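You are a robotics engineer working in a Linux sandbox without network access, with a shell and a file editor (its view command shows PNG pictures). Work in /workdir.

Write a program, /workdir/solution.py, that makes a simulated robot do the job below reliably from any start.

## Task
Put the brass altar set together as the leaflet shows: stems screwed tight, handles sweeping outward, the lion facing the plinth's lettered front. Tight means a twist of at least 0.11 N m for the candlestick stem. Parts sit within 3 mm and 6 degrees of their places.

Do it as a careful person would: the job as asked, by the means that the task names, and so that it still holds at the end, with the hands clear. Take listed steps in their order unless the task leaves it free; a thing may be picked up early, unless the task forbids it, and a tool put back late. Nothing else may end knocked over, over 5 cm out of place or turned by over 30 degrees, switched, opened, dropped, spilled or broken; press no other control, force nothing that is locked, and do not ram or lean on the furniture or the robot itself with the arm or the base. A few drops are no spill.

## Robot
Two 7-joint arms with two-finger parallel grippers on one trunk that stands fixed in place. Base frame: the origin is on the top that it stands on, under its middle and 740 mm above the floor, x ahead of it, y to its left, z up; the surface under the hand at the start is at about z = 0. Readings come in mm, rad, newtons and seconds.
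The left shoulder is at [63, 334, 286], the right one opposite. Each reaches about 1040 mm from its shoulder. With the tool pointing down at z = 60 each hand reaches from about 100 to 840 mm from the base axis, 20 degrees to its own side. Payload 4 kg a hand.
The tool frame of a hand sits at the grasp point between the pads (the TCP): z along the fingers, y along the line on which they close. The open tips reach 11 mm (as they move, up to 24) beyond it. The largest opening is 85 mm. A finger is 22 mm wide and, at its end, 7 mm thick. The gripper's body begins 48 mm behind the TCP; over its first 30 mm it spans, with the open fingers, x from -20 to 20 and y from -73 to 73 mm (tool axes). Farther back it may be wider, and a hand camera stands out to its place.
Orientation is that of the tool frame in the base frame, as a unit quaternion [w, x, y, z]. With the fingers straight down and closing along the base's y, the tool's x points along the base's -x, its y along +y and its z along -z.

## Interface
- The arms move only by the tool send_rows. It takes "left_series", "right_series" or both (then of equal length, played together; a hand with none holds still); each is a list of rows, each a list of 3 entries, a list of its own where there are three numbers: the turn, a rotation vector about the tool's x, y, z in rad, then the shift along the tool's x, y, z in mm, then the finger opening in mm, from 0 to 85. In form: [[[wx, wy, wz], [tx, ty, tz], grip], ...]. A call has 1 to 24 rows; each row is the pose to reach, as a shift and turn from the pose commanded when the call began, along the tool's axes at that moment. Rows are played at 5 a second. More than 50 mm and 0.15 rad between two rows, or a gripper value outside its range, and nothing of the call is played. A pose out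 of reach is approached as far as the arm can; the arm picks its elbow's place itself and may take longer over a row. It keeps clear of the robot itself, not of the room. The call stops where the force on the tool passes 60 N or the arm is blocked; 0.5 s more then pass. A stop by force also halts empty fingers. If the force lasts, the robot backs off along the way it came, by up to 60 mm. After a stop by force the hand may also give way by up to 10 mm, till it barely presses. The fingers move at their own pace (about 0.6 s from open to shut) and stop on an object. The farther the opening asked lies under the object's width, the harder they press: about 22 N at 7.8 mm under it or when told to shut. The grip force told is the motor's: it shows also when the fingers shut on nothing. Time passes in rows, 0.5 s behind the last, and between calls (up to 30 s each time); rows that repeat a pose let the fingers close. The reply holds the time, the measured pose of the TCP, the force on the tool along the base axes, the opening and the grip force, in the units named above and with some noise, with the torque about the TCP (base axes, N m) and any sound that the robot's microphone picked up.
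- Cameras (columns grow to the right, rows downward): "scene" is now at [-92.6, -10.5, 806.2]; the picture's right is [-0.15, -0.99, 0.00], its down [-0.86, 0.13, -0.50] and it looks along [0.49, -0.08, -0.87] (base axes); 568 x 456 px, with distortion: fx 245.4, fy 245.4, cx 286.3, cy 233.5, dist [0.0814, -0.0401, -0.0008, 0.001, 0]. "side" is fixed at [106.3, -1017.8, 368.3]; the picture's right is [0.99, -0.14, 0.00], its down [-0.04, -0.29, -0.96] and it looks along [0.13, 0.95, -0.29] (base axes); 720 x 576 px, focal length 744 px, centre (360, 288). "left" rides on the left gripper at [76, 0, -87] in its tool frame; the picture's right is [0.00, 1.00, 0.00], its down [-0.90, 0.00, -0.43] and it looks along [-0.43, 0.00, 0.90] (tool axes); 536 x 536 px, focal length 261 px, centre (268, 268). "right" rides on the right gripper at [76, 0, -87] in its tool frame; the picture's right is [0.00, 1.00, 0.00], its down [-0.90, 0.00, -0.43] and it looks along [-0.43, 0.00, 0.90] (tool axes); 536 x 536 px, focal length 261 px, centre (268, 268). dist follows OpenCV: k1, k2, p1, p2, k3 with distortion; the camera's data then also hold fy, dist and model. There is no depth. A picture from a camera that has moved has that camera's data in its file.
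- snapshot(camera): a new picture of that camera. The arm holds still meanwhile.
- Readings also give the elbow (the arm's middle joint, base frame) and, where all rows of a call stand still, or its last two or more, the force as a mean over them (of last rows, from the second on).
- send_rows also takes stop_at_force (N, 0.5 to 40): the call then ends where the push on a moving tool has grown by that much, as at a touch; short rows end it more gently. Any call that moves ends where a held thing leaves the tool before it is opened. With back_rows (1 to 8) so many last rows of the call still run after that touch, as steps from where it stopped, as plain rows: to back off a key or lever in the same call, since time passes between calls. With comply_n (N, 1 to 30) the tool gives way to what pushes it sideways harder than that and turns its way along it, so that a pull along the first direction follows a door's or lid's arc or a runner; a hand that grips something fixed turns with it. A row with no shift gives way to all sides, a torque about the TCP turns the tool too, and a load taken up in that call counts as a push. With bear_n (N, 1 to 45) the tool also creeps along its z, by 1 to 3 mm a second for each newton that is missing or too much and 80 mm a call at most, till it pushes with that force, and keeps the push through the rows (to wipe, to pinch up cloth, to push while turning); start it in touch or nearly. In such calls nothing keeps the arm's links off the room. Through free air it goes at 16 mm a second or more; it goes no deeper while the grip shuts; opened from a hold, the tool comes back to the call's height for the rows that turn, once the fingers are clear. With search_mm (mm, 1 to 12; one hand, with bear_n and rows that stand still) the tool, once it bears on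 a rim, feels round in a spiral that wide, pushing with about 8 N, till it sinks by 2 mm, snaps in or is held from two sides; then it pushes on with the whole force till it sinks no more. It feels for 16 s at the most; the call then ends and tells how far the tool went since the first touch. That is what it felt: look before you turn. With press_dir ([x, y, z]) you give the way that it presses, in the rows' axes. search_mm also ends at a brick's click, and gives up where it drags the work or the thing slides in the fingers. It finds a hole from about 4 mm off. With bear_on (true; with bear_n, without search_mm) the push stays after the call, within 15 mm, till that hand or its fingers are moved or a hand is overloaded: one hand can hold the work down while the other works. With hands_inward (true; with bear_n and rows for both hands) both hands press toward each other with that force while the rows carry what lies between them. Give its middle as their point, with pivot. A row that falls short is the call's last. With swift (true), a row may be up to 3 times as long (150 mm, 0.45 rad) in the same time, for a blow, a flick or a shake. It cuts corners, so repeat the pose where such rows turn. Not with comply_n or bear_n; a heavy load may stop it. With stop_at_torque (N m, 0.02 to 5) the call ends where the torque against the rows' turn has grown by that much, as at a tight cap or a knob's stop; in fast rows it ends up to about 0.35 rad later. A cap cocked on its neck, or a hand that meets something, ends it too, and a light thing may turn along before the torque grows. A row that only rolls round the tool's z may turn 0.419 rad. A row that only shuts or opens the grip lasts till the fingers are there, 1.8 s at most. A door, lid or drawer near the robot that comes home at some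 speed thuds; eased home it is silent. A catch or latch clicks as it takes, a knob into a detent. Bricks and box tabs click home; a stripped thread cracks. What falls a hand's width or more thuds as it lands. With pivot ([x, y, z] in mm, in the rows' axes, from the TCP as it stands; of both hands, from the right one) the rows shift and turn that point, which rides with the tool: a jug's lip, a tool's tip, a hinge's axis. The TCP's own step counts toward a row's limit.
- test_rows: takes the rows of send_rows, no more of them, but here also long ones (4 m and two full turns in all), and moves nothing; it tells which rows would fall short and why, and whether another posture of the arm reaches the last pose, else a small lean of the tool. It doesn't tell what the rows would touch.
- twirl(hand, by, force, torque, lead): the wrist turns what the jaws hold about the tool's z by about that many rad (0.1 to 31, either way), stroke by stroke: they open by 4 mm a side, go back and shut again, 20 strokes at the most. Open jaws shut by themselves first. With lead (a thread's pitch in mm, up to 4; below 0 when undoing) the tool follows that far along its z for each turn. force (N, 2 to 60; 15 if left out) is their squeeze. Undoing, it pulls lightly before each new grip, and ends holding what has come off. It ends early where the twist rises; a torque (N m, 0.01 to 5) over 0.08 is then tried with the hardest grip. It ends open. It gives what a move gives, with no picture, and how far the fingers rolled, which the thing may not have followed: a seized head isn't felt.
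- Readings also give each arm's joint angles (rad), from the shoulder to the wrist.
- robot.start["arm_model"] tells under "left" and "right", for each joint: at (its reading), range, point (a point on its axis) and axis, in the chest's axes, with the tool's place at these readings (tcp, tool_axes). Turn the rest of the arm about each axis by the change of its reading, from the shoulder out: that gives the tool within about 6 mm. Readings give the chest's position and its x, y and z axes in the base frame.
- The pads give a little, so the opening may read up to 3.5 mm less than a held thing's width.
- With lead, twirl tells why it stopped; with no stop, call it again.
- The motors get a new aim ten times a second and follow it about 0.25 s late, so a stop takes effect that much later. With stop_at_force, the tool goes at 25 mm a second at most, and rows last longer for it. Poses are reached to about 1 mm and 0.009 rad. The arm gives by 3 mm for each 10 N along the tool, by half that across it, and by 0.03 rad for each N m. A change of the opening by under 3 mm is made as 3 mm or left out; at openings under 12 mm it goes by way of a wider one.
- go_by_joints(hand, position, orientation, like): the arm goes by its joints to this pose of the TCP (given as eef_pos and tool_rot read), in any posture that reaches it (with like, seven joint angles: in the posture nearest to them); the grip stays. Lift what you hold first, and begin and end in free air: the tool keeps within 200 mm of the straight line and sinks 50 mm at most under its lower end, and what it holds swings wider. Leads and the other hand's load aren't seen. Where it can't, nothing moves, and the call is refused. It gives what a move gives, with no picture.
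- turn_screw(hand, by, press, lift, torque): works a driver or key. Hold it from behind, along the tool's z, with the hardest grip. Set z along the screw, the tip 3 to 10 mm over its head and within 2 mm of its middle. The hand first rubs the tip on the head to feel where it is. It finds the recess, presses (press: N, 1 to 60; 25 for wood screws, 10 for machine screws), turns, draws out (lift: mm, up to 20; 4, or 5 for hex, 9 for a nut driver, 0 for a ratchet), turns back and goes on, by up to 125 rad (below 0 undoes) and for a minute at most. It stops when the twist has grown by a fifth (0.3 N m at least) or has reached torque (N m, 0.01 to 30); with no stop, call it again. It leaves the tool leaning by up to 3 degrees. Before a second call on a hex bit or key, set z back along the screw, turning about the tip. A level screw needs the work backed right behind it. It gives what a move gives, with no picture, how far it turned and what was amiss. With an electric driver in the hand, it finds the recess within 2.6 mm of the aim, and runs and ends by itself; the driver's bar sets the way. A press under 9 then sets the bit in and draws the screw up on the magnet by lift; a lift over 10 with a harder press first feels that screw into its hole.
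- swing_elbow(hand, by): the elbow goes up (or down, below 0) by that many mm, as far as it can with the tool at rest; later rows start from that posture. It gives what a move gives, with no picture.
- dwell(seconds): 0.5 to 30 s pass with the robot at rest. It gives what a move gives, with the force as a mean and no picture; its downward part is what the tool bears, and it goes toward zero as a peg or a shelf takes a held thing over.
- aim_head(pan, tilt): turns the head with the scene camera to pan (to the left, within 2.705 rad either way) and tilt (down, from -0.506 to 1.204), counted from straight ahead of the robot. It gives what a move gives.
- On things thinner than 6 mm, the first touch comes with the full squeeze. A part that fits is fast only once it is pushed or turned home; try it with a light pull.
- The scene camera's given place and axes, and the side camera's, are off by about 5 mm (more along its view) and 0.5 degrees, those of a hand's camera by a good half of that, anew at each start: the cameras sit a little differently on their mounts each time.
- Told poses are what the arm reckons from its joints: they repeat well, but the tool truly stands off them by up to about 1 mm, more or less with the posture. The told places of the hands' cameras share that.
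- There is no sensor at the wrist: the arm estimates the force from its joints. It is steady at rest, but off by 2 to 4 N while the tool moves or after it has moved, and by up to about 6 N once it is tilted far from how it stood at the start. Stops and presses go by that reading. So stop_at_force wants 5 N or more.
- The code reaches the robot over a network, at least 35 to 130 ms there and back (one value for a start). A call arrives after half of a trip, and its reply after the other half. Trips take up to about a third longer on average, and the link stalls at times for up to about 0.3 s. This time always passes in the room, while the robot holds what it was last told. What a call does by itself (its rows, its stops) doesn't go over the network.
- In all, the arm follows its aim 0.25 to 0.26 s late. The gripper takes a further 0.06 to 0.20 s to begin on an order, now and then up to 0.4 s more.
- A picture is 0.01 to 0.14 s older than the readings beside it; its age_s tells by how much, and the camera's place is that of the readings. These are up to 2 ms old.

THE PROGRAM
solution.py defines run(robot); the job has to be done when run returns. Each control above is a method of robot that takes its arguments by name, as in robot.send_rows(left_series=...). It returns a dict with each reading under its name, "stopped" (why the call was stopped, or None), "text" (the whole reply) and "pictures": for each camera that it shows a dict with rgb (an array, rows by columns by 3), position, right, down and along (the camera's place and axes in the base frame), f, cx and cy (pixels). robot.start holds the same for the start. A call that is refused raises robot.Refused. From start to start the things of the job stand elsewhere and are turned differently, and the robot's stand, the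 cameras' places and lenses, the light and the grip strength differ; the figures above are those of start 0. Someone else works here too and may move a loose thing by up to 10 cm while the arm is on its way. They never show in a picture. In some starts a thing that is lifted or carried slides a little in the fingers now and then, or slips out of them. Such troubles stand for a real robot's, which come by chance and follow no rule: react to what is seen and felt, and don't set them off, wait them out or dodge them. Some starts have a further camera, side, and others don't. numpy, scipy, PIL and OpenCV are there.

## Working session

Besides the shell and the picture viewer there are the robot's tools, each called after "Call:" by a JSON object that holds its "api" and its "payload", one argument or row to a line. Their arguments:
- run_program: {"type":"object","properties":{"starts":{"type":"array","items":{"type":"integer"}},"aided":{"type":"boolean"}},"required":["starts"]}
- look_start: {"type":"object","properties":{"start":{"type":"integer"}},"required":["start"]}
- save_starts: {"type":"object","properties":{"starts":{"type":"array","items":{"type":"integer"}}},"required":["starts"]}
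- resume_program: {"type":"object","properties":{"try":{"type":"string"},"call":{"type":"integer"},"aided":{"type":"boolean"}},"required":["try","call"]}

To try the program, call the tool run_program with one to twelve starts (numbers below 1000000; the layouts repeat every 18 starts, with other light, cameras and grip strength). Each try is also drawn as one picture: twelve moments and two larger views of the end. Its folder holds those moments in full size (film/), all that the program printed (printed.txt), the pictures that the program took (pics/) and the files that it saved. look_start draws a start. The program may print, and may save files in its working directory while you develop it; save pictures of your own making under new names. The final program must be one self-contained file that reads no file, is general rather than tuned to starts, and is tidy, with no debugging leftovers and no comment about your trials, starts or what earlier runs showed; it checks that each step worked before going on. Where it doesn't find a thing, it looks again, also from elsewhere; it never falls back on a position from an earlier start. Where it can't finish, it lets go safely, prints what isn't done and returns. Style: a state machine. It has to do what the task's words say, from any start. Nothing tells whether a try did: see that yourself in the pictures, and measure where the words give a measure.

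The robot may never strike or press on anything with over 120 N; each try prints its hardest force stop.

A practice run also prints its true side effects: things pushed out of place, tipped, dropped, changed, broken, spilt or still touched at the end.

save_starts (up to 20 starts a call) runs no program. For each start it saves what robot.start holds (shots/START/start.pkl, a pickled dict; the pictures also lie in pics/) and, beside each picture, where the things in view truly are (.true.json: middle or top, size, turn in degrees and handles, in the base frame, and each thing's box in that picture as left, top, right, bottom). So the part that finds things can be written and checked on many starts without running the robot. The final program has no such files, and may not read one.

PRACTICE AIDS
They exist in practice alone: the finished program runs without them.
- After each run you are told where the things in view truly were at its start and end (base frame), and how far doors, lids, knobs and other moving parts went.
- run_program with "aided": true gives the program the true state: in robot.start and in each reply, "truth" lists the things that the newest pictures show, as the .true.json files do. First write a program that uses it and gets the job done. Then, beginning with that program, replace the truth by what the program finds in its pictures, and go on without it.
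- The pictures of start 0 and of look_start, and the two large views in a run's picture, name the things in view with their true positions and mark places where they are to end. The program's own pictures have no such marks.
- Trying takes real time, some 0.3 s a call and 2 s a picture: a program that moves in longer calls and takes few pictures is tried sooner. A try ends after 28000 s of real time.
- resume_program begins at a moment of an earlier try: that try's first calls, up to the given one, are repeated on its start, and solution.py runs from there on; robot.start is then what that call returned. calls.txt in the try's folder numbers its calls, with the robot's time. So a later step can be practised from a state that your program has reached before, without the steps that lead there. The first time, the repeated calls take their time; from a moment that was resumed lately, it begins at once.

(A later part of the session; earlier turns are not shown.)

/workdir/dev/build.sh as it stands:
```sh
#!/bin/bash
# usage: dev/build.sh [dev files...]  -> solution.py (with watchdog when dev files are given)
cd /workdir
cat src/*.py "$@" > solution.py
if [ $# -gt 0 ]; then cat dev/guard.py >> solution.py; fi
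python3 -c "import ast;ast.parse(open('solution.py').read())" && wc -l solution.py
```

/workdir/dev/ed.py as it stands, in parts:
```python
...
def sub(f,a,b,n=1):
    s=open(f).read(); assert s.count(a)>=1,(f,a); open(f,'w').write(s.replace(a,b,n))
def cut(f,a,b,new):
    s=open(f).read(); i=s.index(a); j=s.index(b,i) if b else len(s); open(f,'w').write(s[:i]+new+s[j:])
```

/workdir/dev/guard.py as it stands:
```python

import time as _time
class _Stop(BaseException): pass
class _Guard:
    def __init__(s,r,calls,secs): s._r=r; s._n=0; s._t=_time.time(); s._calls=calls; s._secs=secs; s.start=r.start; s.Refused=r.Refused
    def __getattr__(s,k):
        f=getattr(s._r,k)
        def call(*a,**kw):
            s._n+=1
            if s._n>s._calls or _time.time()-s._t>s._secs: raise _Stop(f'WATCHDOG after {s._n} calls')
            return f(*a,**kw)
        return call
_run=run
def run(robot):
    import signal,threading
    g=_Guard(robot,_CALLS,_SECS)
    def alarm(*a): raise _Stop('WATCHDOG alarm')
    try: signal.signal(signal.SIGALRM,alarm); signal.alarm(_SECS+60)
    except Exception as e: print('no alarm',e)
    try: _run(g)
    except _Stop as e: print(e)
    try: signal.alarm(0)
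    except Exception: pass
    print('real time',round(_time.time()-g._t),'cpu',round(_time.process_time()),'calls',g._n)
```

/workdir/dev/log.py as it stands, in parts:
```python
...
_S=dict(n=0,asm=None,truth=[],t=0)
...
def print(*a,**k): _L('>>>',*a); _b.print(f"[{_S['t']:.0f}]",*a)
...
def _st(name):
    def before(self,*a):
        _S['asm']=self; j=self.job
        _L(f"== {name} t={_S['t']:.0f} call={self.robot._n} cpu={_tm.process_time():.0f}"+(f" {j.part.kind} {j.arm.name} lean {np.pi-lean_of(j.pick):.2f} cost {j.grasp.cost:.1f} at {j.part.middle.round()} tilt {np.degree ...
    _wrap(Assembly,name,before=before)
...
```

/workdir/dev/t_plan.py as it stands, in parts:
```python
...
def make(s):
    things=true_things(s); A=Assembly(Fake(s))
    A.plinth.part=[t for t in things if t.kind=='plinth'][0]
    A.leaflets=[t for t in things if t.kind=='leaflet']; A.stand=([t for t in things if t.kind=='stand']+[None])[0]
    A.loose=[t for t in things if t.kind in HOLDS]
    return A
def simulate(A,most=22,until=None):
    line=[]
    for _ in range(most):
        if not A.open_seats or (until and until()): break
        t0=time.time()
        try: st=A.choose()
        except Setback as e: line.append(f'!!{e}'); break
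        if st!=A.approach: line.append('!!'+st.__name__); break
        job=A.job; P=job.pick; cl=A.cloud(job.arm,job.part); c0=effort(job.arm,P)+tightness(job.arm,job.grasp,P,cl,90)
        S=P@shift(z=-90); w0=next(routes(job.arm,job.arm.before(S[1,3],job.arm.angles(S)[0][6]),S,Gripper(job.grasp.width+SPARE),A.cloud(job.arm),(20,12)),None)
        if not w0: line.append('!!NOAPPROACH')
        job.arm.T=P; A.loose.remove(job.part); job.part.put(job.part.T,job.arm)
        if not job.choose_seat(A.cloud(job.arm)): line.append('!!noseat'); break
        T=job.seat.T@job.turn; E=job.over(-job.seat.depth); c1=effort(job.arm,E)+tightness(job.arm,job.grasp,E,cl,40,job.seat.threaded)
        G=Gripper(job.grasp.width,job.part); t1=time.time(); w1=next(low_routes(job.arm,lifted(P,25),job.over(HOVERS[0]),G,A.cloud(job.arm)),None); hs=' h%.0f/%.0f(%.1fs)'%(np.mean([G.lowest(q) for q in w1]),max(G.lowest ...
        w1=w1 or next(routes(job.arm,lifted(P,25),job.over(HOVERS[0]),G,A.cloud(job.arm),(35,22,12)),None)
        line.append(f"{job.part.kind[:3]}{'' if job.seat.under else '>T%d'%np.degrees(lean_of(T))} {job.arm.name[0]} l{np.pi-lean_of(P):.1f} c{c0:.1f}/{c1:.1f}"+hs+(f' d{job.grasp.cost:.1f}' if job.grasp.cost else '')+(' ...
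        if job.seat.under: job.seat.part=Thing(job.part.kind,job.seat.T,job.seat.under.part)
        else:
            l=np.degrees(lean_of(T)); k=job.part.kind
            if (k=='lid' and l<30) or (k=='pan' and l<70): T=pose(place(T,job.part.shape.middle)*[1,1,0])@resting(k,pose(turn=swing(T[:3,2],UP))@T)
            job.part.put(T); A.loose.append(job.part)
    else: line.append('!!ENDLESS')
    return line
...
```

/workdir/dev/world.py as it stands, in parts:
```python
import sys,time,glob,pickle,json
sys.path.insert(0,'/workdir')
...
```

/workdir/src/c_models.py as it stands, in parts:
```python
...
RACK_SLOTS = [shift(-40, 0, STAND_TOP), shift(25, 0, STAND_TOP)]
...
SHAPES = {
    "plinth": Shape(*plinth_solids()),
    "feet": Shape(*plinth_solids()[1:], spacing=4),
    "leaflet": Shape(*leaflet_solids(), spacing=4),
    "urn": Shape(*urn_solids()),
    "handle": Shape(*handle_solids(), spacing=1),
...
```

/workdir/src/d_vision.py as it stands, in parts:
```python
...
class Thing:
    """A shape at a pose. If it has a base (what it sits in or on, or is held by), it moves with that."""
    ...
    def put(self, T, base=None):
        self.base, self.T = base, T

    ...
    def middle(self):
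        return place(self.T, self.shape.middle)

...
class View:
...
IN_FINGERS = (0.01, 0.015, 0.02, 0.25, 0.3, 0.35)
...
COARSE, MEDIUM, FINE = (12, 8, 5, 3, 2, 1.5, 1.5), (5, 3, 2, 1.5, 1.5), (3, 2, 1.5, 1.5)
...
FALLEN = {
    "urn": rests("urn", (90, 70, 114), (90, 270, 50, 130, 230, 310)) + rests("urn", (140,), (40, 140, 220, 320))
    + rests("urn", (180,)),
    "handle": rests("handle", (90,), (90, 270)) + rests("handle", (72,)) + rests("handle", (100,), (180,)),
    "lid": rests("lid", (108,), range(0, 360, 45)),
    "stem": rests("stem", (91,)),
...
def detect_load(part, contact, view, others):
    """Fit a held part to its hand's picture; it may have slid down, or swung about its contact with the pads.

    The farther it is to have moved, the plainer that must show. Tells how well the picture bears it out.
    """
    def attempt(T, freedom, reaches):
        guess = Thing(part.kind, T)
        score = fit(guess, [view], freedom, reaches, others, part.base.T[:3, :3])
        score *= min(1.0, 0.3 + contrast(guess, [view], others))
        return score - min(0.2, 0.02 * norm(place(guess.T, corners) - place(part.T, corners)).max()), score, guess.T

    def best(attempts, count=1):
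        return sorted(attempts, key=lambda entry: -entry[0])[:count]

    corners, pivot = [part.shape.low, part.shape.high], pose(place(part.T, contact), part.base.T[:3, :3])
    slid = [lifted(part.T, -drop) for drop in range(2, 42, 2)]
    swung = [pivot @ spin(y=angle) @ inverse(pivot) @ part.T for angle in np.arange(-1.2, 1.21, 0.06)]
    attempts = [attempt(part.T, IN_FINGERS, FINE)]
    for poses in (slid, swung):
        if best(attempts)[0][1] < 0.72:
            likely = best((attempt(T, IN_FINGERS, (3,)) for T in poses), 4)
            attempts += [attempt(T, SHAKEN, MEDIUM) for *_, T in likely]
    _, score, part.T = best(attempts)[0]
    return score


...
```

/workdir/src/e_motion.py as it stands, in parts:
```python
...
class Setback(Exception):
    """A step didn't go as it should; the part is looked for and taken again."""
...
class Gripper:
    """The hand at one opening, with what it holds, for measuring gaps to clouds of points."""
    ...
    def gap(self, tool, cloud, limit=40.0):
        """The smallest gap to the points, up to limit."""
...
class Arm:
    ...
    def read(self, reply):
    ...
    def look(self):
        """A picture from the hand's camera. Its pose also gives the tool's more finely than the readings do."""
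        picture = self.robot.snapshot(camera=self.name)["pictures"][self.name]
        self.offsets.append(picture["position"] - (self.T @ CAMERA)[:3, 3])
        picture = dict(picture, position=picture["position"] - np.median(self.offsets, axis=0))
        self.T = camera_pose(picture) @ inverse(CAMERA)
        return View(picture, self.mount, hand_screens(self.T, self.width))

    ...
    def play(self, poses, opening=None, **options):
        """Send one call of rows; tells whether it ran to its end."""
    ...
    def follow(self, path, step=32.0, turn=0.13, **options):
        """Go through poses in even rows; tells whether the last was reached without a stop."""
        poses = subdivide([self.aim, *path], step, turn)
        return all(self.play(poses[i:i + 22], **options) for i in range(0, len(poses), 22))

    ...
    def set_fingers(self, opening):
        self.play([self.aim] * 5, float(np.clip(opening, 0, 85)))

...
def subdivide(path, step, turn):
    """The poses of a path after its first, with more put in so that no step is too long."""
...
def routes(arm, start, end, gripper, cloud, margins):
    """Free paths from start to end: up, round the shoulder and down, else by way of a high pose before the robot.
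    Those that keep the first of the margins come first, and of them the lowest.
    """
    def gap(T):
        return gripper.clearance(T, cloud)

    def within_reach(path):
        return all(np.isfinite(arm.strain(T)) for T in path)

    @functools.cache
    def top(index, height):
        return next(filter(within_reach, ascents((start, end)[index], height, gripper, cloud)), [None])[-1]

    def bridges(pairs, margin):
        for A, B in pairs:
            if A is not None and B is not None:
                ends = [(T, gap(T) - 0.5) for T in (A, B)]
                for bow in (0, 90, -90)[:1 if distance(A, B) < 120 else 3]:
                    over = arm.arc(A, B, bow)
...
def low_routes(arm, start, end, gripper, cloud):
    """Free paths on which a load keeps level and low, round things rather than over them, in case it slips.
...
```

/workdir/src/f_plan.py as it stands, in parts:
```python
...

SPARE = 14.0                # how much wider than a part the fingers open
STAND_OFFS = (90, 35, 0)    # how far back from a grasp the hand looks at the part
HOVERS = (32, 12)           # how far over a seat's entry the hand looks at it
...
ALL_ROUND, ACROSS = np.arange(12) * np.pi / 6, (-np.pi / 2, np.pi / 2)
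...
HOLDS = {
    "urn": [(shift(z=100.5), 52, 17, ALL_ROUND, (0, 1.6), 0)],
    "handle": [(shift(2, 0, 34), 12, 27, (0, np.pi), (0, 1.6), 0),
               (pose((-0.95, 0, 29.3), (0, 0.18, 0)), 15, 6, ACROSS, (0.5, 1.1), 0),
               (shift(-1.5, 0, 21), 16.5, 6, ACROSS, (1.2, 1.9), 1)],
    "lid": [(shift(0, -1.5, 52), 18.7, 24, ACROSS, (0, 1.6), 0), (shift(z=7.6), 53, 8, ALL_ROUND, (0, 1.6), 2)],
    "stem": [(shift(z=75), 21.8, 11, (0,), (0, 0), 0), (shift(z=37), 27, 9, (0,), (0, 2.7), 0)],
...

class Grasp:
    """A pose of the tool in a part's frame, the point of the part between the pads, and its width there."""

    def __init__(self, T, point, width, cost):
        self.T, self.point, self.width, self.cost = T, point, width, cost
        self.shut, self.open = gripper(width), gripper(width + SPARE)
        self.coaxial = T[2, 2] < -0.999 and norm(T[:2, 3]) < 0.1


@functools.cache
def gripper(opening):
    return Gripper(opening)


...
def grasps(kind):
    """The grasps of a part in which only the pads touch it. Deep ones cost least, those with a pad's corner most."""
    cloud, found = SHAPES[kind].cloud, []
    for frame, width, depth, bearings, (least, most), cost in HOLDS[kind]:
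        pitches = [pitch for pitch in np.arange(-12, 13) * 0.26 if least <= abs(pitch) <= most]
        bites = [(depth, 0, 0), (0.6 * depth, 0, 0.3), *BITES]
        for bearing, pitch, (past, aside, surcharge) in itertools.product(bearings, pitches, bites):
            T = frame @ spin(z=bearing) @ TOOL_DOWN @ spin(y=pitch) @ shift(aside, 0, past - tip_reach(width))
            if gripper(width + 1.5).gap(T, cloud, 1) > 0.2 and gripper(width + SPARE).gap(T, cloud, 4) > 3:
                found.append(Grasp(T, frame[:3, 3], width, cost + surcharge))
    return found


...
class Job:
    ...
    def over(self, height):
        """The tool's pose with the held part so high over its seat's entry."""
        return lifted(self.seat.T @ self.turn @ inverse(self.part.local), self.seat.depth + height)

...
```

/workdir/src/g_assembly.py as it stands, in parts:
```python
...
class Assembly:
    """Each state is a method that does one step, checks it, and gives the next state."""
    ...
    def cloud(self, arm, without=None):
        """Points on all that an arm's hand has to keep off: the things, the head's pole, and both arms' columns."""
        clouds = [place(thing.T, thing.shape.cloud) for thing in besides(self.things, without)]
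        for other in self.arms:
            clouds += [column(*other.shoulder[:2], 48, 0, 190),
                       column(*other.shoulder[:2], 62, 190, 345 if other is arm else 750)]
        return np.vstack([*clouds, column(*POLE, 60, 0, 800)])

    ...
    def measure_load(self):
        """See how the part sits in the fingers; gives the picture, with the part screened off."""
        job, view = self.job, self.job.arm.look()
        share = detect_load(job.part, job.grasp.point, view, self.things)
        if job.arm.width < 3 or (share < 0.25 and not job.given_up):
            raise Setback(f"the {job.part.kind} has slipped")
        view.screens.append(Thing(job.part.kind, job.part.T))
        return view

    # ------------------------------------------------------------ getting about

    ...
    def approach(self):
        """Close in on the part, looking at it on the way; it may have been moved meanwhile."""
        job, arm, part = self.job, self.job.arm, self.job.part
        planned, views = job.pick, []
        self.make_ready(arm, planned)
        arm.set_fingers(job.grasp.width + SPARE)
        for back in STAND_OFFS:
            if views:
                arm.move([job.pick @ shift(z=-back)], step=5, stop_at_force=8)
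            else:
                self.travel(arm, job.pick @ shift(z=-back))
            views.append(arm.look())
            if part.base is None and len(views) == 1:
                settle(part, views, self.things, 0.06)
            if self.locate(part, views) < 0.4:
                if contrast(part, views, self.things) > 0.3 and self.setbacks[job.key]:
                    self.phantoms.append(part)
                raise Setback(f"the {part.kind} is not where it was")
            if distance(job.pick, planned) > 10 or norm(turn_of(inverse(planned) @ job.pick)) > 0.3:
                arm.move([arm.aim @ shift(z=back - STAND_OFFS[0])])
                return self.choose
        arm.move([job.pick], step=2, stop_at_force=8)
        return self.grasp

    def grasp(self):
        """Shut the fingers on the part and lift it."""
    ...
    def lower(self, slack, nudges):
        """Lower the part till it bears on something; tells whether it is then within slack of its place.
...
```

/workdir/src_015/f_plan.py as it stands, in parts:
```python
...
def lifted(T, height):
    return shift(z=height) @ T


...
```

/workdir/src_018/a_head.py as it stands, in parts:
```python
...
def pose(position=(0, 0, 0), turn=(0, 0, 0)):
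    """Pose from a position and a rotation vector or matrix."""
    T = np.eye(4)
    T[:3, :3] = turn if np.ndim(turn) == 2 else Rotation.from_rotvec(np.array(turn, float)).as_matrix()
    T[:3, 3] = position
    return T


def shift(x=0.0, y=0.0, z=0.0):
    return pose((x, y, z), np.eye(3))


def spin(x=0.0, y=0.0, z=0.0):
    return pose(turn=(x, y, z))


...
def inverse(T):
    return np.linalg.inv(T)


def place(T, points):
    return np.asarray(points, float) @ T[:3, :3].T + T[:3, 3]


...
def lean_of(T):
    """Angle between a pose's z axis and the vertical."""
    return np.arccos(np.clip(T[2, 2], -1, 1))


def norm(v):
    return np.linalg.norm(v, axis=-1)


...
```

```bash
cd /workdir && cat > /tmp/e2.py <<'E'
exec(open('dev/ed.py').read())
M='src/c_models.py'; V='src/d_vision.py'; E='src/e_motion.py'; P='src/f_plan.py'; G='src/g_assembly.py'
sub(V,'''        return score - min(0.2, 0.02 * norm(place(guess.T, corners) - place(part.T, corners)).max()), score, guess.T
''','''        moved = norm(place(guess.T, corners) - place(part.T, corners)).max()
        return score - (T is not start) * min(0.22, 0.06 + 0.012 * moved), score, guess.T
''')
sub(V,'''    corners, pivot = [part.shape.low, part.shape.high], pose(place(part.T, contact), part.base.T[:3, :3])
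    slid = [lifted(part.T, -drop) for drop in range(2, 42, 2)]
    swung = [pivot @ spin(y=angle) @ inverse(pivot) @ part.T for angle in np.arange(-1.2, 1.21, 0.06)]
    attempts = [attempt(part.T, IN_FINGERS, FINE)]
''','''    start, corners = part.T, [part.shape.low, part.shape.high]
    pivot = pose(place(start, contact), part.base.T[:3, :3])
    slid = [lifted(start, -drop) for drop in range(2, 42, 2)]
    swung = [pivot @ spin(y=angle) @ inverse(pivot) @ start for angle in np.arange(-1.2, 1.21, 0.06)]
    attempts = [attempt(start, IN_FINGERS, FINE)]
''')
sub(V,'place(part.T, corners)).max()','place(start, corners)).max()')
sub(G,'''        job, view = self.job, self.job.arm.look()
        share = detect_load(job.part, job.grasp.point, view, self.things)
        if job.arm.width < 3 or (share < 0.25 and not job.given_up):
''','''        job, view = self.job, self.job.arm.look()
        before = job.part.T
        share = detect_load(job.part, job.grasp.point, view, self.things)
        if job.part.kind == "handle" and lean_of(inverse(before) @ job.part.T) > 0.2:
            # Too little of a handle shows between the pads to tell how far it has swung; it is taken to hang lower.
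            job.part.T, share = lifted(before, -15), 0.0
        if job.arm.width < 3 or (share < 0.25 and not job.given_up):
''')
sub('dev/t_plan.py','''        if job.seat.under: job.seat.part=Thing(job.part.kind,job.seat.T,job.seat.under.part)
''','''        if job.seat.under:
            job.seat.part=Thing(job.part.kind,job.seat.T,job.seat.under.part)
            if job.seat not in A.seats: A.loose.append(job.seat.part); line[-1]+=' SLOT'
''')
sub('dev/t_plan.py',"(k=='pan' and l<70)","(k=='pan' and l<80)")
sub('dev/t_plan.py','''    A.loose=[t for t in things if t.kind in HOLDS]
''','''    A.loose=[t for t in things if t.kind in HOLDS]
    hs=[t for t in A.loose if t.kind=='handle']
    if A.stand is None and len(hs)==2:
        h=min(hs,key=lambda h:h.T[:3,0]@h.T[:3,3]); A.stand=Thing('stand',h.T@inverse(RACK_SLOTS[0]))
    elif A.stand.T[:3,0]@hs[0].T[:3,0]<0: A.stand.T=A.stand.T@spin(z=np.pi)
''')
E
python3 /tmp/e2.py && bash dev/build.sh && cat > dev/t_fall.py <<'E'
from dev.t_plan import *
# usage: kind count seed ; a part of that kind lies fallen somewhere between its start place and its seat
kind,count,seed=sys.argv[1],int(sys.argv[2]),int(sys.argv[3]); rng=np.random.default_rng(seed); bad=0
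for i in range(count):
    s=int(rng.integers(18)); A=make(s); seats=[q for q in A.seats if q.kind==kind]; seat=seats[rng.integers(len(seats))]
    late='late' in sys.argv
    done=[q for q in A.seats if q is not seat and (late and q.kind!=kind and seat not in (q.under,q.under.under) or A.seats.index(q)<A.seats.index(seats[0]) or q.kind==kind and (late or rng.random()<0.5))]
    for q in done:
        A.loose.remove([p for p in A.loose if p.kind==q.kind][0]); q.part=Thing(q.kind,q.T,q.under.part)
    part=[p for p in A.loose if p.kind==kind][0]
    for p in [p for p in A.loose if p.kind==kind and p is not part]: pass
    for _ in range(200):
        t=1 if late else rng.choice([0,0,rng.random(),1]); spot=(1-t)*part.middle+t*seat.T[:3,3]+rng.normal(0,35,3)
        j=rng.integers(2 if kind=='handle' and rng.random()<0.8 else len(FALLEN[kind])); rest=FALLEN[kind][j]
        T=pose([*spot[:2],0],(0,0,rng.uniform(-3.2,3.2)))@rest; P=place(T,part.shape.cloud)
        pl=place(inverse(A.plinth.part.T),P); on=(np.abs(pl[:,:2])<[150,55]).all(1)
        if on.mean()>0.8: T=lifted(T,22.5); P=place(T,part.shape.cloud)
        elif on.any(): continue
        if cKDTree(np.vstack([place(o.T,o.shape.cloud) for o in A.things if o is not part and (o.kind!='plinth')]+[place(A.plinth.part.T,SHAPES['feet'].cloud)])).query(P)[0].min()>3 and not (A.stand and (np.abs(place(inverse(A.stand.T),P)[:,:2])<[60,22.5]).all(1).any()): break
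    part.put(T); t0=time.time(); line=simulate(A,7,lambda:all(q.part for q in seats)); fail=any('!!' in l for l in line); bad+=fail
    if fail or '-v' in sys.argv: print(i,'s%d'%s,part.middle.round(),'pl',place(inverse(A.plinth.part.T),place(T,part.shape.middle)).round(),'rest',j,'%.0fs'%(time.time()-t0),'; '.join(re.sub(r' h\d+/\d+\(.*?\)','',l) for l in line),flush=True)
print(kind,'bad',bad,'of',count)
E
sed -i 's/^import sys,time,glob,pickle,json/import sys,time,glob,pickle,json,re/' dev/world.py; (timeout 550 python3 -m dev.t_fall handle 14 1 -v > /tmp/o1 2>&1 &) ; timeout 550 python3 -m dev.t_fall handle 14 2 -v > /tmp/o2 2>&1; sleep 15; cat /tmp/o1 /tmp/o2
```

```text
1902 solution.py
0 s8 [ 411. -138.   28.] pl [-33. -32.  28.] rest 1 2s han r l0.0 c0.2/0.1 d0.3; !!no way to take the handle
1 s1 [ 390. -180.    6.] pl [316. -54.   6.] rest 1 5s han r l0.0 c0.4/0.2 d0.3; han>T89 l l0.0 c2.3/0.4 d1.3; han l l0.8 c1.2/1.4 d2.3 SLOT; han r l0.0 c0.3/0.2 d0.3
2 s1 [ 328. -324.   38.] pl [181. -42.   6.] rest 0 5s han r l0.0 c0.4/0.2 d0.3; han>T89 l l0.0 c1.9/0.3 d1.3; han r l0.8 c1.1/1.9 d2.3 SLOT; han r l0.0 c0.3/0.2 d0.3
3 s13 [390. -30.   6.] pl [  -5. -100.    6.] rest 1 4s han>T89 r l0.0 c2.3/0.2 d1.3; han r l0.8 c1.1/1.7 d2.3 SLOT; han l l0.0 c0.2/0.1 d0.3
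4 s7 [ 330. -330.    6.] pl [341. -69.   6.] rest 1 2s han>T89 r l0.0 c2.6/0.7 d1.3; han l l0.8 c1.3/1.3 d2.3 SLOT; han r l0.3 c0.2/0.2 d0.8
5 s15 [ 278. -121.   38.] pl [ 236. -112.    6.] rest 0 2s han r l0.8 c3.6/1.2 d2.3 SLOT; han r l0.0 c0.1/0.2 d0.3
6 s12 [ 276. -562.    6.] pl [364. -78.   6.] rest 0 1s !!no way to take the handle
7 s2 [ 420. -210.    6.] pl [-244.   38.    6.] rest 0 3s han>T89 r l0.0 c0.2/0.2 d1.3; han l l0.8 c1.3/1.2 d2.3 SLOT; han r l0.0 c0.2/0.2 d0.3
8 s10 [ 279. -396.    6.] pl [296. -81.   6.] rest 0 0s !!no way to take the handle
9 s17 [239. -25.   6.] pl [ 225. -121.    6.] rest 1 1s han l l0.0 c0.1/0.1 d0.3; !!no way to take the handle
10 s14 [ 280. -190.    6.] pl [ 40. -80.   6.] rest 0 2s han r l0.0 c0.1/0.1 d0.3; !!no way to take the handle
11 s7 [ 360. -300.    6.] pl [483. -52.   6.] rest 0 4s han>T89 r l0.0 c0.3/0.5 d1.3; han l l0.8 c1.2/2.5 d2.3 SLOT; han r l0.3 c0.2/0.3 d0.3
12 s9 [385. -81.  28.] pl [70. 36. 28.] rest 0 1s !!no way to take the handle
13 s2 [ 390. -360.    6.] pl [-231.   56.    6.] rest 0 5s han>T89 r l0.0 c0.2/0.3 d1.3; han r l0.8 c1.1/2.1 d2.3 SLOT; han l l0.0 c0.1/0.1 d0.3
handle bad 6 of 14
0 s15 [ 330. -330.    6.] pl [297. -16.   6.] rest 0 5s han>T89 r l0.0 c1.7/1.1 d1.3; han l l0.8 c1.3/1.1 d2.3 SLOT; han r l0.0 c0.1/0.2 d0.3
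1 s3 [ 188. -301.    6.] pl [ 251. -122.    6.] rest 1 4s han l l0.3 c0.6/0.2 d0.3; han l l0.8 c2.1/1.3 d2.3 SLOT; han r l0.5 c0.5/0.6 d0.8
2 s6 [ 390. -240.    9.] pl [ -94. -230.    9.] rest 2 3s han>T72 r l0.2 c0.1/0.2 d0.8; han r l0.7 c1.5/0.9 d1.2
3 s10 [320. -66.  28.] pl [-34. -40.  28.] rest 1 1s !!no way to take the handle
4 s7 [ 353. -105.   28.] pl [55. -7. 28.] rest 0 2s han r l0.3 c0.2/0.2 d0.8; !!no way to take the handle
5 s5 [ 395. -107.   28.] pl [47. 27. 28.] rest 1 1s !!no way to take the handle
6 s10 [ 180. -270.    6.] pl [ 105. -140.    6.] rest 1 5s han l l0.3 c0.5/0.3 d0.3; han>T89 l l0.0 c0.3/1.0 d1.3; han l l0.8 c3.3/1.4 HIGH d2.3 SLOT; han r l0.3 c0.3/0.3 d0.8
7 s15 [352. -45.   6.] pl [245.  -8.   6.] rest 1 2s han l l0.0 c0.2/0.1 d0.3; !!no way to take the handle
8 s10 [ 180. -240.    6.] pl [ 185. -115.    6.] rest 1 4s han l l0.3 c0.5/0.3 d0.3; han>T89 l l0.0 c0.4/0.5 d1.3; han l l0.8 c2.3/1.4 d2.3 SLOT; han r l0.3 c0.3/0.3 d0.8
9 s9 [ 194. -334.   49.] pl [288. -68.   6.] rest 1 1s han r l0.8 c1.1/3.2 d2.3 SLOT; han r l0.5 c1.0/0.5 d0.8
10 s14 [ 233. -584.   38.] pl [ 493. -141.    6.] rest 0 2s han r l0.8 c1.3/1.9 d2.3 SLOT; han r l0.0 c0.1/0.1 d0.3
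11 s17 [ 202. -132.   38.] pl [254. -82.   6.] rest 1 5s han>T89 l l0.0 c0.3/0.3 d1.3; han l l0.8 c1.9/1.2 d2.3 SLOT; han l l0.0 c0.2/0.1 HIGH d0.3
12 s2 [331.  17.  28.] pl [-89.  52.  28.] rest 0 1s han l l0.0 c0.2/0.1 d0.3; !!no way to take the handle
13 s4 [ 202. -417.    6.] pl [ 372. -109.    6.] rest 0 1s !!no way to take the handle
handle bad 6 of 14
```

```bash
cd /workdir && cat > /tmp/e3.py <<'E'
exec(open('dev/ed.py').read())
M='src/c_models.py'; V='src/d_vision.py'; E='src/e_motion.py'; P='src/f_plan.py'; G='src/g_assembly.py'
sub(P,'SPARE = 14.0                # how much wider than a part the fingers open','SPARES = (14.0, 7.0)        # how much wider than a part the fingers open, in the open and in a tight spot')
sub(P,'''               (shift(-1.5, 0, 21), 16.5, 6, ACROSS, (1.2, 1.9), 1)],
''','''               *((pose((x, 0, z), (0, slant, 0)), width, 4, ACROSS, (0.5, 2.7), cost) for x, z, slant, width, cost in (
                   (-1.5, 21, 0, 16.5, 1), (-1.1, 8, -0.17, 16.5, 1.3), (4.7, 42, 0.56, 19, 1.5),
                   (17, 52.7, 1.17, 16.2, 2.5), (0, -7, 0, 8, 3), (7.4, 24.8, 1.77, 73.5, 3)))],
''')
cut(P,'class Grasp:','@functools.cache\ndef gripper','''class Grasp:
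    """A pose of the tool in a part's frame, the point of the part between the pads, its width there, and the opening."""

    def __init__(self, T, point, width, opening, cost):
        self.T, self.point, self.width, self.opening, self.cost = T, point, width, opening, cost
        self.shut, self.open = gripper(width), gripper(opening)
        self.coaxial = T[2, 2] < -0.999 and norm(T[:2, 3]) < 0.1


''')
sub(P,'''            if gripper(width + 1.5).gap(T, cloud, 1) > 0.2 and gripper(width + SPARE).gap(T, cloud, 4) > 3:
                found.append(Grasp(T, frame[:3, 3], width, cost + surcharge))
''','''            if gripper(width + 1.5).gap(T, cloud, 1) > 0.2:
                found += [Grasp(T, frame[:3, 3], width, min(width + spare, 85.0), cost + surcharge + 1.2 * rank)
                          for rank, spare in enumerate(SPARES) if gripper(width + spare).gap(T, cloud, 4) > 2.8]
''')
s=open(G).read().replace('job.grasp.width + SPARE','job.grasp.opening'); open(G,'w').write(s)
s=open('dev/t_plan.py').read().replace('job.grasp.width+SPARE','job.grasp.opening'); open('dev/t_plan.py','w').write(s)
E
python3 /tmp/e3.py && bash dev/build.sh && grep -n "SPARE" src/*.py && python3 - <<'E'
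from dev.world import *
t0=time.time(); print({k:len(grasps(k)) for k in HOLDS},time.time()-t0)
print(collections.Counter((tuple(g.point),g.opening-g.width) for g in grasps('handle')))
c=SHAPES['handle'].points
for fr,w,*_ in HOLDS['handle'][1:]:
    l=place(inverse(fr),SHAPES['handle'].edge_points); m=(np.abs(l[:,2])<11)&(np.abs(l[:,0])<w/2+6); print(fr[:3,3],w,l[m,0].min().round(1),l[m,0].max().round(1))
E
```

```text
1905 solution.py
src/f_plan.py:4:SPARES = (14.0, 7.0)        # how much wider than a part the fingers open, in the open and in a tight spot
src/f_plan.py:100:                          for rank, spare in enumerate(SPARES) if gripper(width + spare).gap(T, cloud, 4) > 2.8]
{'urn': 2688, 'handle': 2036, 'lid': 3276, 'stem': 396, 'pan': 648, 'socket': 450} 7.178555250167847
Counter({((np.float64(7.4), np.float64(0.0), np.float64(24.8)), 11.5): 324, ((np.float64(7.4), np.float64(0.0), np.float64(24.8)), 7.0): 324, ((np.float64(-1.1), np.float64(0.0), np.float64(8.0)), 14.0): 220, ((np.float64(2.0), np.float64(0.0), np.float64(34.0)), 14.0): 210, ((np.float64(2.0), np.float64(0.0), np.float64(34.0)), 7.0): 210, ((np.float64(-1.1), np.float64(0.0), np.float64(8.0)), 7.0): 196, ((np.float64(17.0), np.float64(0.0), np.float64(52.7)), 14.0): 148, ((np.float64(17.0), np.float64(0.0), np.float64(52.7)), 7.0): 112, ((np.float64(-1.5), np.float64(0.0), np.float64(21.0)), 14.0): 88, ((np.float64(-1.5), np.float64(0.0), np.float64(21.0)), 7.0): 60, ((np.float64(0.0), np.float64(0.0), np.float64(-7.0)), 14.0): 54, ((np.float64(4.7), np.float64(0.0), np.float64(42.0)), 14.0): 46, ((np.float64(0.0), np.float64(0.0), np.float64(-7.0)), 7.0): 28, ((np.float64(4.7), np.float64(0.0), np.float64(42.0)), 7.0): 12, ((np.float64(-0.95), np.float64(0.0), np.float64(29.3)), 14.0): 4})
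[-0.95  0.   29.3 ] 15 -7.5 8.6
[-1.5  0.  21. ] 16.5 -8.3 7.8
[-1.1  0.   8. ] 16.5 -7.8 8.3
[ 4.7  0.  42. ] 19 -9.6 10.7
[17.   0.  52.7] 16.2 -8.2 9.2
[ 0.  0. -7.] 8 -7.9 8.7
[ 7.4  0.  24.8] 73.5 -36.7 37.1
```

```bash
cd /workdir && sed -i 's/(4.7, 42, 0.56, 19, 1.5)/(5.2, 41.7, 0.56, 20, 1.5)/' src/f_plan.py && sed -i "s/print(i,'s%d'%s,part.middle.round(),'pl'/print(i,'s%d'%s,place(T,part.shape.middle).round(),'pl'/" dev/t_fall.py && (timeout 560 python3 -m dev.t_fall handle 14 1 -v > /tmp/o1 2>&1 &) ; timeout 560 python3 -m dev.t_fall handle 14 2 -v > /tmp/o2 2>&1; sleep 10; cat /tmp/o1 /tmp/o2 | sed 's/han //g'
```

```text
0 s8 [ 411. -138.   28.] pl [-33. -32.  28.] rest 1 16s r l0.0 c0.2/0.1 d0.3 5s; !!no way to take the handle
1 s1 [ 314. -207.    6.] pl [316. -54.   6.] rest 1 11s r l0.0 c0.4/0.2 d0.3; han>T89 l l0.0 c0.3/0.4 d3.0 5s; l l0.8 c1.2/1.4 d2.3 SLOT; r l0.0 c0.3/0.2 d0.3
2 s1 [326. -72.   6.] pl [181. -42.   6.] rest 0 12s r l0.0 c0.4/0.2 d0.3; han>T89 l l0.0 c2.0/0.3 d1.0 5s; r l0.8 c1.1/1.9 d2.3 SLOT; r l0.0 c0.3/0.2 d0.3
3 s13 [281. 225.   6.] pl [  -5. -100.    6.] rest 1 5s l l0.5 c0.6/4.6 d3.0 SLOT; l l0.0 c0.1/0.1 HIGH d0.3
4 s7 [ 291. -391.    6.] pl [341. -69.   6.] rest 1 3s l l0.8 c2.1/2.3 d3.0 SLOT; r l0.3 c0.2/0.2 d0.8
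5 s15 [248. -36.   6.] pl [ 236. -112.    6.] rest 0 3s l l0.5 c0.6/2.1 HIGH d3.5 SLOT; r l0.0 c0.1/0.2 d0.3
6 s12 [ 276. -562.    6.] pl [364. -78.   6.] rest 0 10s han>T89 r l0.0 c0.3/0.2 HIGH d1.3 6s; r l0.8 c1.3/1.8 d2.3 SLOT; r l0.0 c0.1/0.1 d0.3
7 s2 [ 360. -136.    6.] pl [-244.   38.    6.] rest 0 9s han>T89 r l0.0 c0.2/0.2 d1.0 5s; l l0.8 c1.3/1.2 d2.3 SLOT; r l0.0 c0.2/0.2 d0.3
8 s10 [ 279. -396.    6.] pl [296. -81.   6.] rest 0 3s r l0.5 c1.7/2.2 d3.5 SLOT; r l0.3 c0.7/0.2 d0.3
9 s17 [239. -25.   6.] pl [ 225. -121.    6.] rest 1 12s l l0.0 c0.1/0.1 d0.3; han>T89 r l0.0 c0.2/0.2 d3.0 5s; l l0.8 c1.9/1.2 d2.3 SLOT; l l0.0 c0.2/0.1 HIGH d0.3
10 s14 [ 280. -190.    6.] pl [ 40. -80.   6.] rest 0 9s r l0.0 c0.1/0.1 d0.3; !!no way to take the handle
11 s7 [ 308. -533.    6.] pl [483. -52.   6.] rest 0 8s han>T89 r l0.0 c0.3/0.5 d1.0 5s; l l0.8 c1.2/2.5 d2.3 SLOT; r l0.3 c0.2/0.3 d0.3
12 s9 [385. -81.  28.] pl [70. 36. 28.] rest 0 14s han>T89 l l0.0 c2.0/0.3 d5.0 10s; l l0.8 c1.1/1.4 d2.3 SLOT; r l0.5 c1.1/0.6 d0.8
13 s2 [ 342. -125.    6.] pl [-231.   56.    6.] rest 0 5s l l0.5 c2.6/3.9 d3.5 SLOT; l l0.0 c0.2/0.1 HIGH d0.3
handle bad 2 of 14
0 s15 [344. -97.   6.] pl [297. -16.   6.] rest 0 6s l l0.5 c2.3/2.1 d3.5 4s SLOT; r l0.0 c0.1/0.2 d0.3
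1 s3 [ 188. -301.    6.] pl [ 251. -122.    6.] rest 1 6s l l0.3 c0.6/0.2 d0.3; l l0.8 c2.1/1.3 d2.3 SLOT; r l0.5 c0.5/0.6 d0.8
2 s6 [ 249. -249.    9.] pl [ -94. -230.    9.] rest 2 5s han>T72 r l0.2 c0.1/0.2 d0.8 4s; r l0.7 c1.5/0.9 d1.2
3 s10 [320. -66.  28.] pl [-34. -40.  28.] rest 1 6s r l0.5 c2.4/2.1 HIGH d3.8 5s SLOT; l l0.0 c0.7/0.2 d0.3
4 s7 [ 353. -105.   28.] pl [55. -7. 28.] rest 0 15s r l0.3 c0.2/0.2 d0.8; !!no way to take the handle
5 s5 [ 395. -107.   28.] pl [47. 27. 28.] rest 1 11s !!no way to take the handle
6 s10 [ 220. -205.    6.] pl [ 105. -140.    6.] rest 1 10s l l0.3 c0.5/0.3 d0.3; han>T89 l l0.0 c0.3/0.4 d1.5 5s; l l0.8 c3.3/1.4 HIGH d2.3 SLOT; r l0.3 c0.3/0.3 d0.8
7 s15 [352. -45.   6.] pl [245.  -8.   6.] rest 1 11s l l0.0 c0.2/0.1 d0.3; han>T89 l l0.0 c0.8/0.2 d3.0 6s; l l0.8 c1.2/1.4 d2.3 SLOT; l l0.0 c0.2/0.1 d0.3
8 s10 [ 245. -285.    6.] pl [ 185. -115.    6.] rest 1 6s l l0.3 c0.5/0.3 d0.3; r l0.5 c1.9/2.1 d3.5 SLOT; l l0.0 c0.7/0.2 d0.3
9 s9 [ 278. -298.    6.] pl [288. -68.   6.] rest 1 2s r l0.5 c0.6/2.3 d3.5 SLOT; l l0.3 c0.4/0.3 d0.3
10 s14 [ 219. -643.    6.] pl [ 493. -141.    6.] rest 0 3s r l0.8 c1.3/1.9 d2.3 SLOT; r l0.0 c0.1/0.1 d0.3
11 s17 [278. -54.   6.] pl [254. -82.   6.] rest 1 5s r l0.5 c1.1/2.3 d3.5 SLOT; l l0.0 c0.2/0.1 HIGH d0.3
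12 s2 [331.  17.  28.] pl [-89.  52.  28.] rest 0 17s l l0.0 c0.2/0.1 d0.3; han>T89 r l0.5 c2.7/0.6 d3.3 10s; r l0.8 c1.1/2.1 d2.3 SLOT; l l0.0 c0.1/0.1 d0.3
13 s4 [ 202. -417.    6.] pl [ 372. -109.    6.] rest 0 7s han>T89 r l0.5 c0.6/0.5 d5.0 4s; r l0.8 c1.1/2.3 d2.3 SLOT; r l0.3 c0.2/0.2 d0.8
handle bad 2 of 14
```

```bash
cd /workdir && for r in 018_start26 018_start28 018_start25 020_start28; do echo $r; python3 -m dev.track $r handle plinth 2>/dev/null | cut -c1-110 | head -9; done; cat > dev/drop.py <<'E'

# dev only: let parts of the listed kinds fall, at the lift, on the way or over the seat; stop once a kind is done
_CALLS,_SECS=1500,3600
_DROP=collections.Counter(DROPS); _carry=Assembly.carry; _rng=[]
def carry(self):
    job=self.job; arm=job.arm; kind=job.part.kind
    if not _rng: _rng.append(np.random.default_rng(int(abs(self.plinth.part.T[1,3])*100)))
    rng=_rng[0]
    if _DROP[kind]<=0 or job.seat not in self.seats or job.part.base is not arm or _S.get('again')==kind and _S.pop('again'): return _carry(self)
    _DROP[kind]-=1; job.seat.tried=True; _S['again']=kind
    mode=rng.choice(['lift','way','hover'],p=PS)
    task=(arm,arm.aim,job.over(HOVERS[0]),Gripper(arm.width,job.part),self.cloud(arm))
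    path=next(filter(arm.can_follow,itertools.islice(itertools.chain(low_routes(*task),routes(*task,(25,12))),8)),None)
    if path is None: return _carry(self)
    poses=subdivide([arm.aim,*path],20,0.13); k={'lift':int(rng.integers(1,4)),'way':int(len(poses)*rng.uniform(0.2,0.9))+1,'hover':len(poses)}[mode]
    if k>3: arm.follow(poses[:k-3])
    arm.play(poses[max(k-3,0):k]+[poses[k-1]]*2,arm.width+(0 if mode=='hover' else 8)); arm.set_fingers(arm.width+8)
    raise Setback(f'FORCED DROP {kind} {mode}')
Assembly.carry=carry
_choose=Assembly.choose
def choose(self):
    if UNTIL and not any(s.kind==UNTIL for s in self.open_seats): print('STOP after',UNTIL); return None
    return _choose(self)
Assembly.choose=choose
E
echo "DROPS,PS,UNTIL=['handle']*2,(0.4,0.25,0.35),'handle'" > dev/cfg.py; sed -i "s/'seat' if j.seats\[0\].under else 'table'/j.seats[0].under.kind if j.seats[0].under else 'table'/; s/cost {j.grasp.cost:.1f} at/cost {j.grasp.cost:.1f} pt {j.grasp.point[2]:.0f} at/" dev/log.py; bash dev/build.sh dev/log.py dev/cfg.py dev/drop.py; python3 -m dev.t_plan 0 5 | cut -c1-700
```

```text
018_start26
1 survey left None | altar plinth [379.0, -105.0, 31.0] 90.0 0
1 survey left None | urn handle [230.0, -451.0, 45.0] -55.0 0
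1 survey left None | urn handle [267.0, -505.0, 45.0] -55.0 0
63 check right handle | urn handle [379.0, -49.0, 117.0] 90.0 0
71 check right handle | urn handle [380.0, -162.0, 117.0] -90.0 0
79 check left lid | urn handle [366.0, -146.0, 122.0] -103.0 38
106 check left stem | urn handle [194.0, -288.0, 6.0] -52.0 90
193 examine left None | urn handle [211.0, -271.0, 6.0] -150.0 90
201 examine left None | urn handle [211.0, -240.0, 6.0] -150.0 90
018_start28
1 survey left None | altar plinth [360.0, -100.0, 31.0] -90.0 0
1 survey left None | urn handle [219.0, -363.0, 45.0] -106.0 0
1 survey left None | urn handle [201.0, -426.0, 45.0] -106.0 0
29 check left handle | urn handle [359.0, -155.0, 117.0] -89.0 0
37 check left handle | urn handle [360.0, -44.0, 117.0] 90.0 0
61 check right stem | urn handle [459.0, -101.0, 16.0] 127.0 99
018_start25
1 survey left None | altar plinth [360.0, -50.0, 31.0] -90.0 0
1 survey left None | urn handle [240.0, -412.0, 45.0] -92.0 0
1 survey left None | urn handle [238.0, -477.0, 45.0] -92.0 0
29 check right handle | urn handle [360.0, 6.0, 117.0] 89.0 0
35 align left handle | urn handle [360.0, -125.0, 132.0] -89.0 17
42 examine left None | urn handle [360.0, -124.0, 59.0] -90.0 13
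020_start28
2049 solution.py
{'urn': 2688, 'handle': 2128, 'lid': 3276, 'stem': 396, 'pan': 648, 'socket': 450} 6.918878555297852
0 89s urn r l0.0 c0.1/0.1 h50/64(0.8s); han l l0.3 c0.4/0.3 h70/124(0.9s) d0.3; han l l0.0 c0.7/0.3 h48/124(1.4s) d0.3; lid r l0.3 c0.2/0.3 h55/148(1.9s); ste r l0.0 c0.7/0.9 h52/93(0.5s) d0.3 5s; ste>T0 l l0.8 c1.2/1.2 h33/46(2.7s) d0.3 7s; ste r l0.0 c0.1/1.0 HIGH 7s; pan r l0.3 c0.3/0.2 h86/174(2.4s) d0.3 25s; pan l l0.3 c0.2/0.3 h70/174(1.0s) d0.3; soc l l0.0 c0.1/0.6 h118/174(1.5s) d0.3 29s; soc r l0.0 c0.1/0.5 h61/174(2.4s) d0.3 6s
5 93s urn r l0.0 c0.1/0.1 h44/59(0.6s); han l l0.3 c0.4/0.3 h60/124(0.9s) d0.3; han l l0.0 c0.4/0.3 h50/124(1.3s) d0.3; lid l l0.0 c0.1/0.3 h87/162(1.5s); ste r l0.0 c0.1/0.9 h50/93(0.6s) 7s; ste>T0 r l0.5 c0.8/2.0 h30/32(0.4s) d0.3; ste l l0.0 c0.1/1.0 h53/93(0.4s) 5s; pan r l0.0 c0.2/0.1 h86/174(1.9s) 25s; pan r l0.0 c0.3/0.2 h135/174(0.6s); soc l l0.0 c0.1/0.6 h144/174(1.5s) d0.3 35s; soc r l0.3 c1.0/0.4 h57/174(2.7s) d0.8 7s
```

```bash
cd /workdir && ls && wc -l src/*.py && ls runs | tail -20 && cat dev/build.sh && cat dev/cfg.py
```

```text
dev
pics
runs
shots
solution.py
src
src_015
src_016
src_017
src_018
start0
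tools_list.py
v
   95 src/a_head.py
   73 src/b_mesh.py
  116 src/c_models.py
  545 src/d_vision.py
  321 src/e_motion.py
  232 src/f_plan.py
  523 src/g_assembly.py
 1905 total
017_start6
017_start8
018_start18
018_start21
018_start22
018_start23
018_start24
018_start25
018_start26
018_start28
018_start29
018_start30
018_start31
018_start34
019_start26
020_start28
021_start28
022_start28
023_start28
024_start30
#!/bin/bash
# usage: dev/build.sh [dev files...]  -> solution.py (with watchdog when dev files are given)
cd /workdir
cat src/*.py "$@" > solution.py
if [ $# -gt 0 ]; then cat dev/guard.py >> solution.py; fi
python3 -c "import ast;ast.parse(open('solution.py').read())" && wc -l solution.py
DROPS,PS,UNTIL=['handle']*2,(0.4,0.25,0.35),'handle'
```

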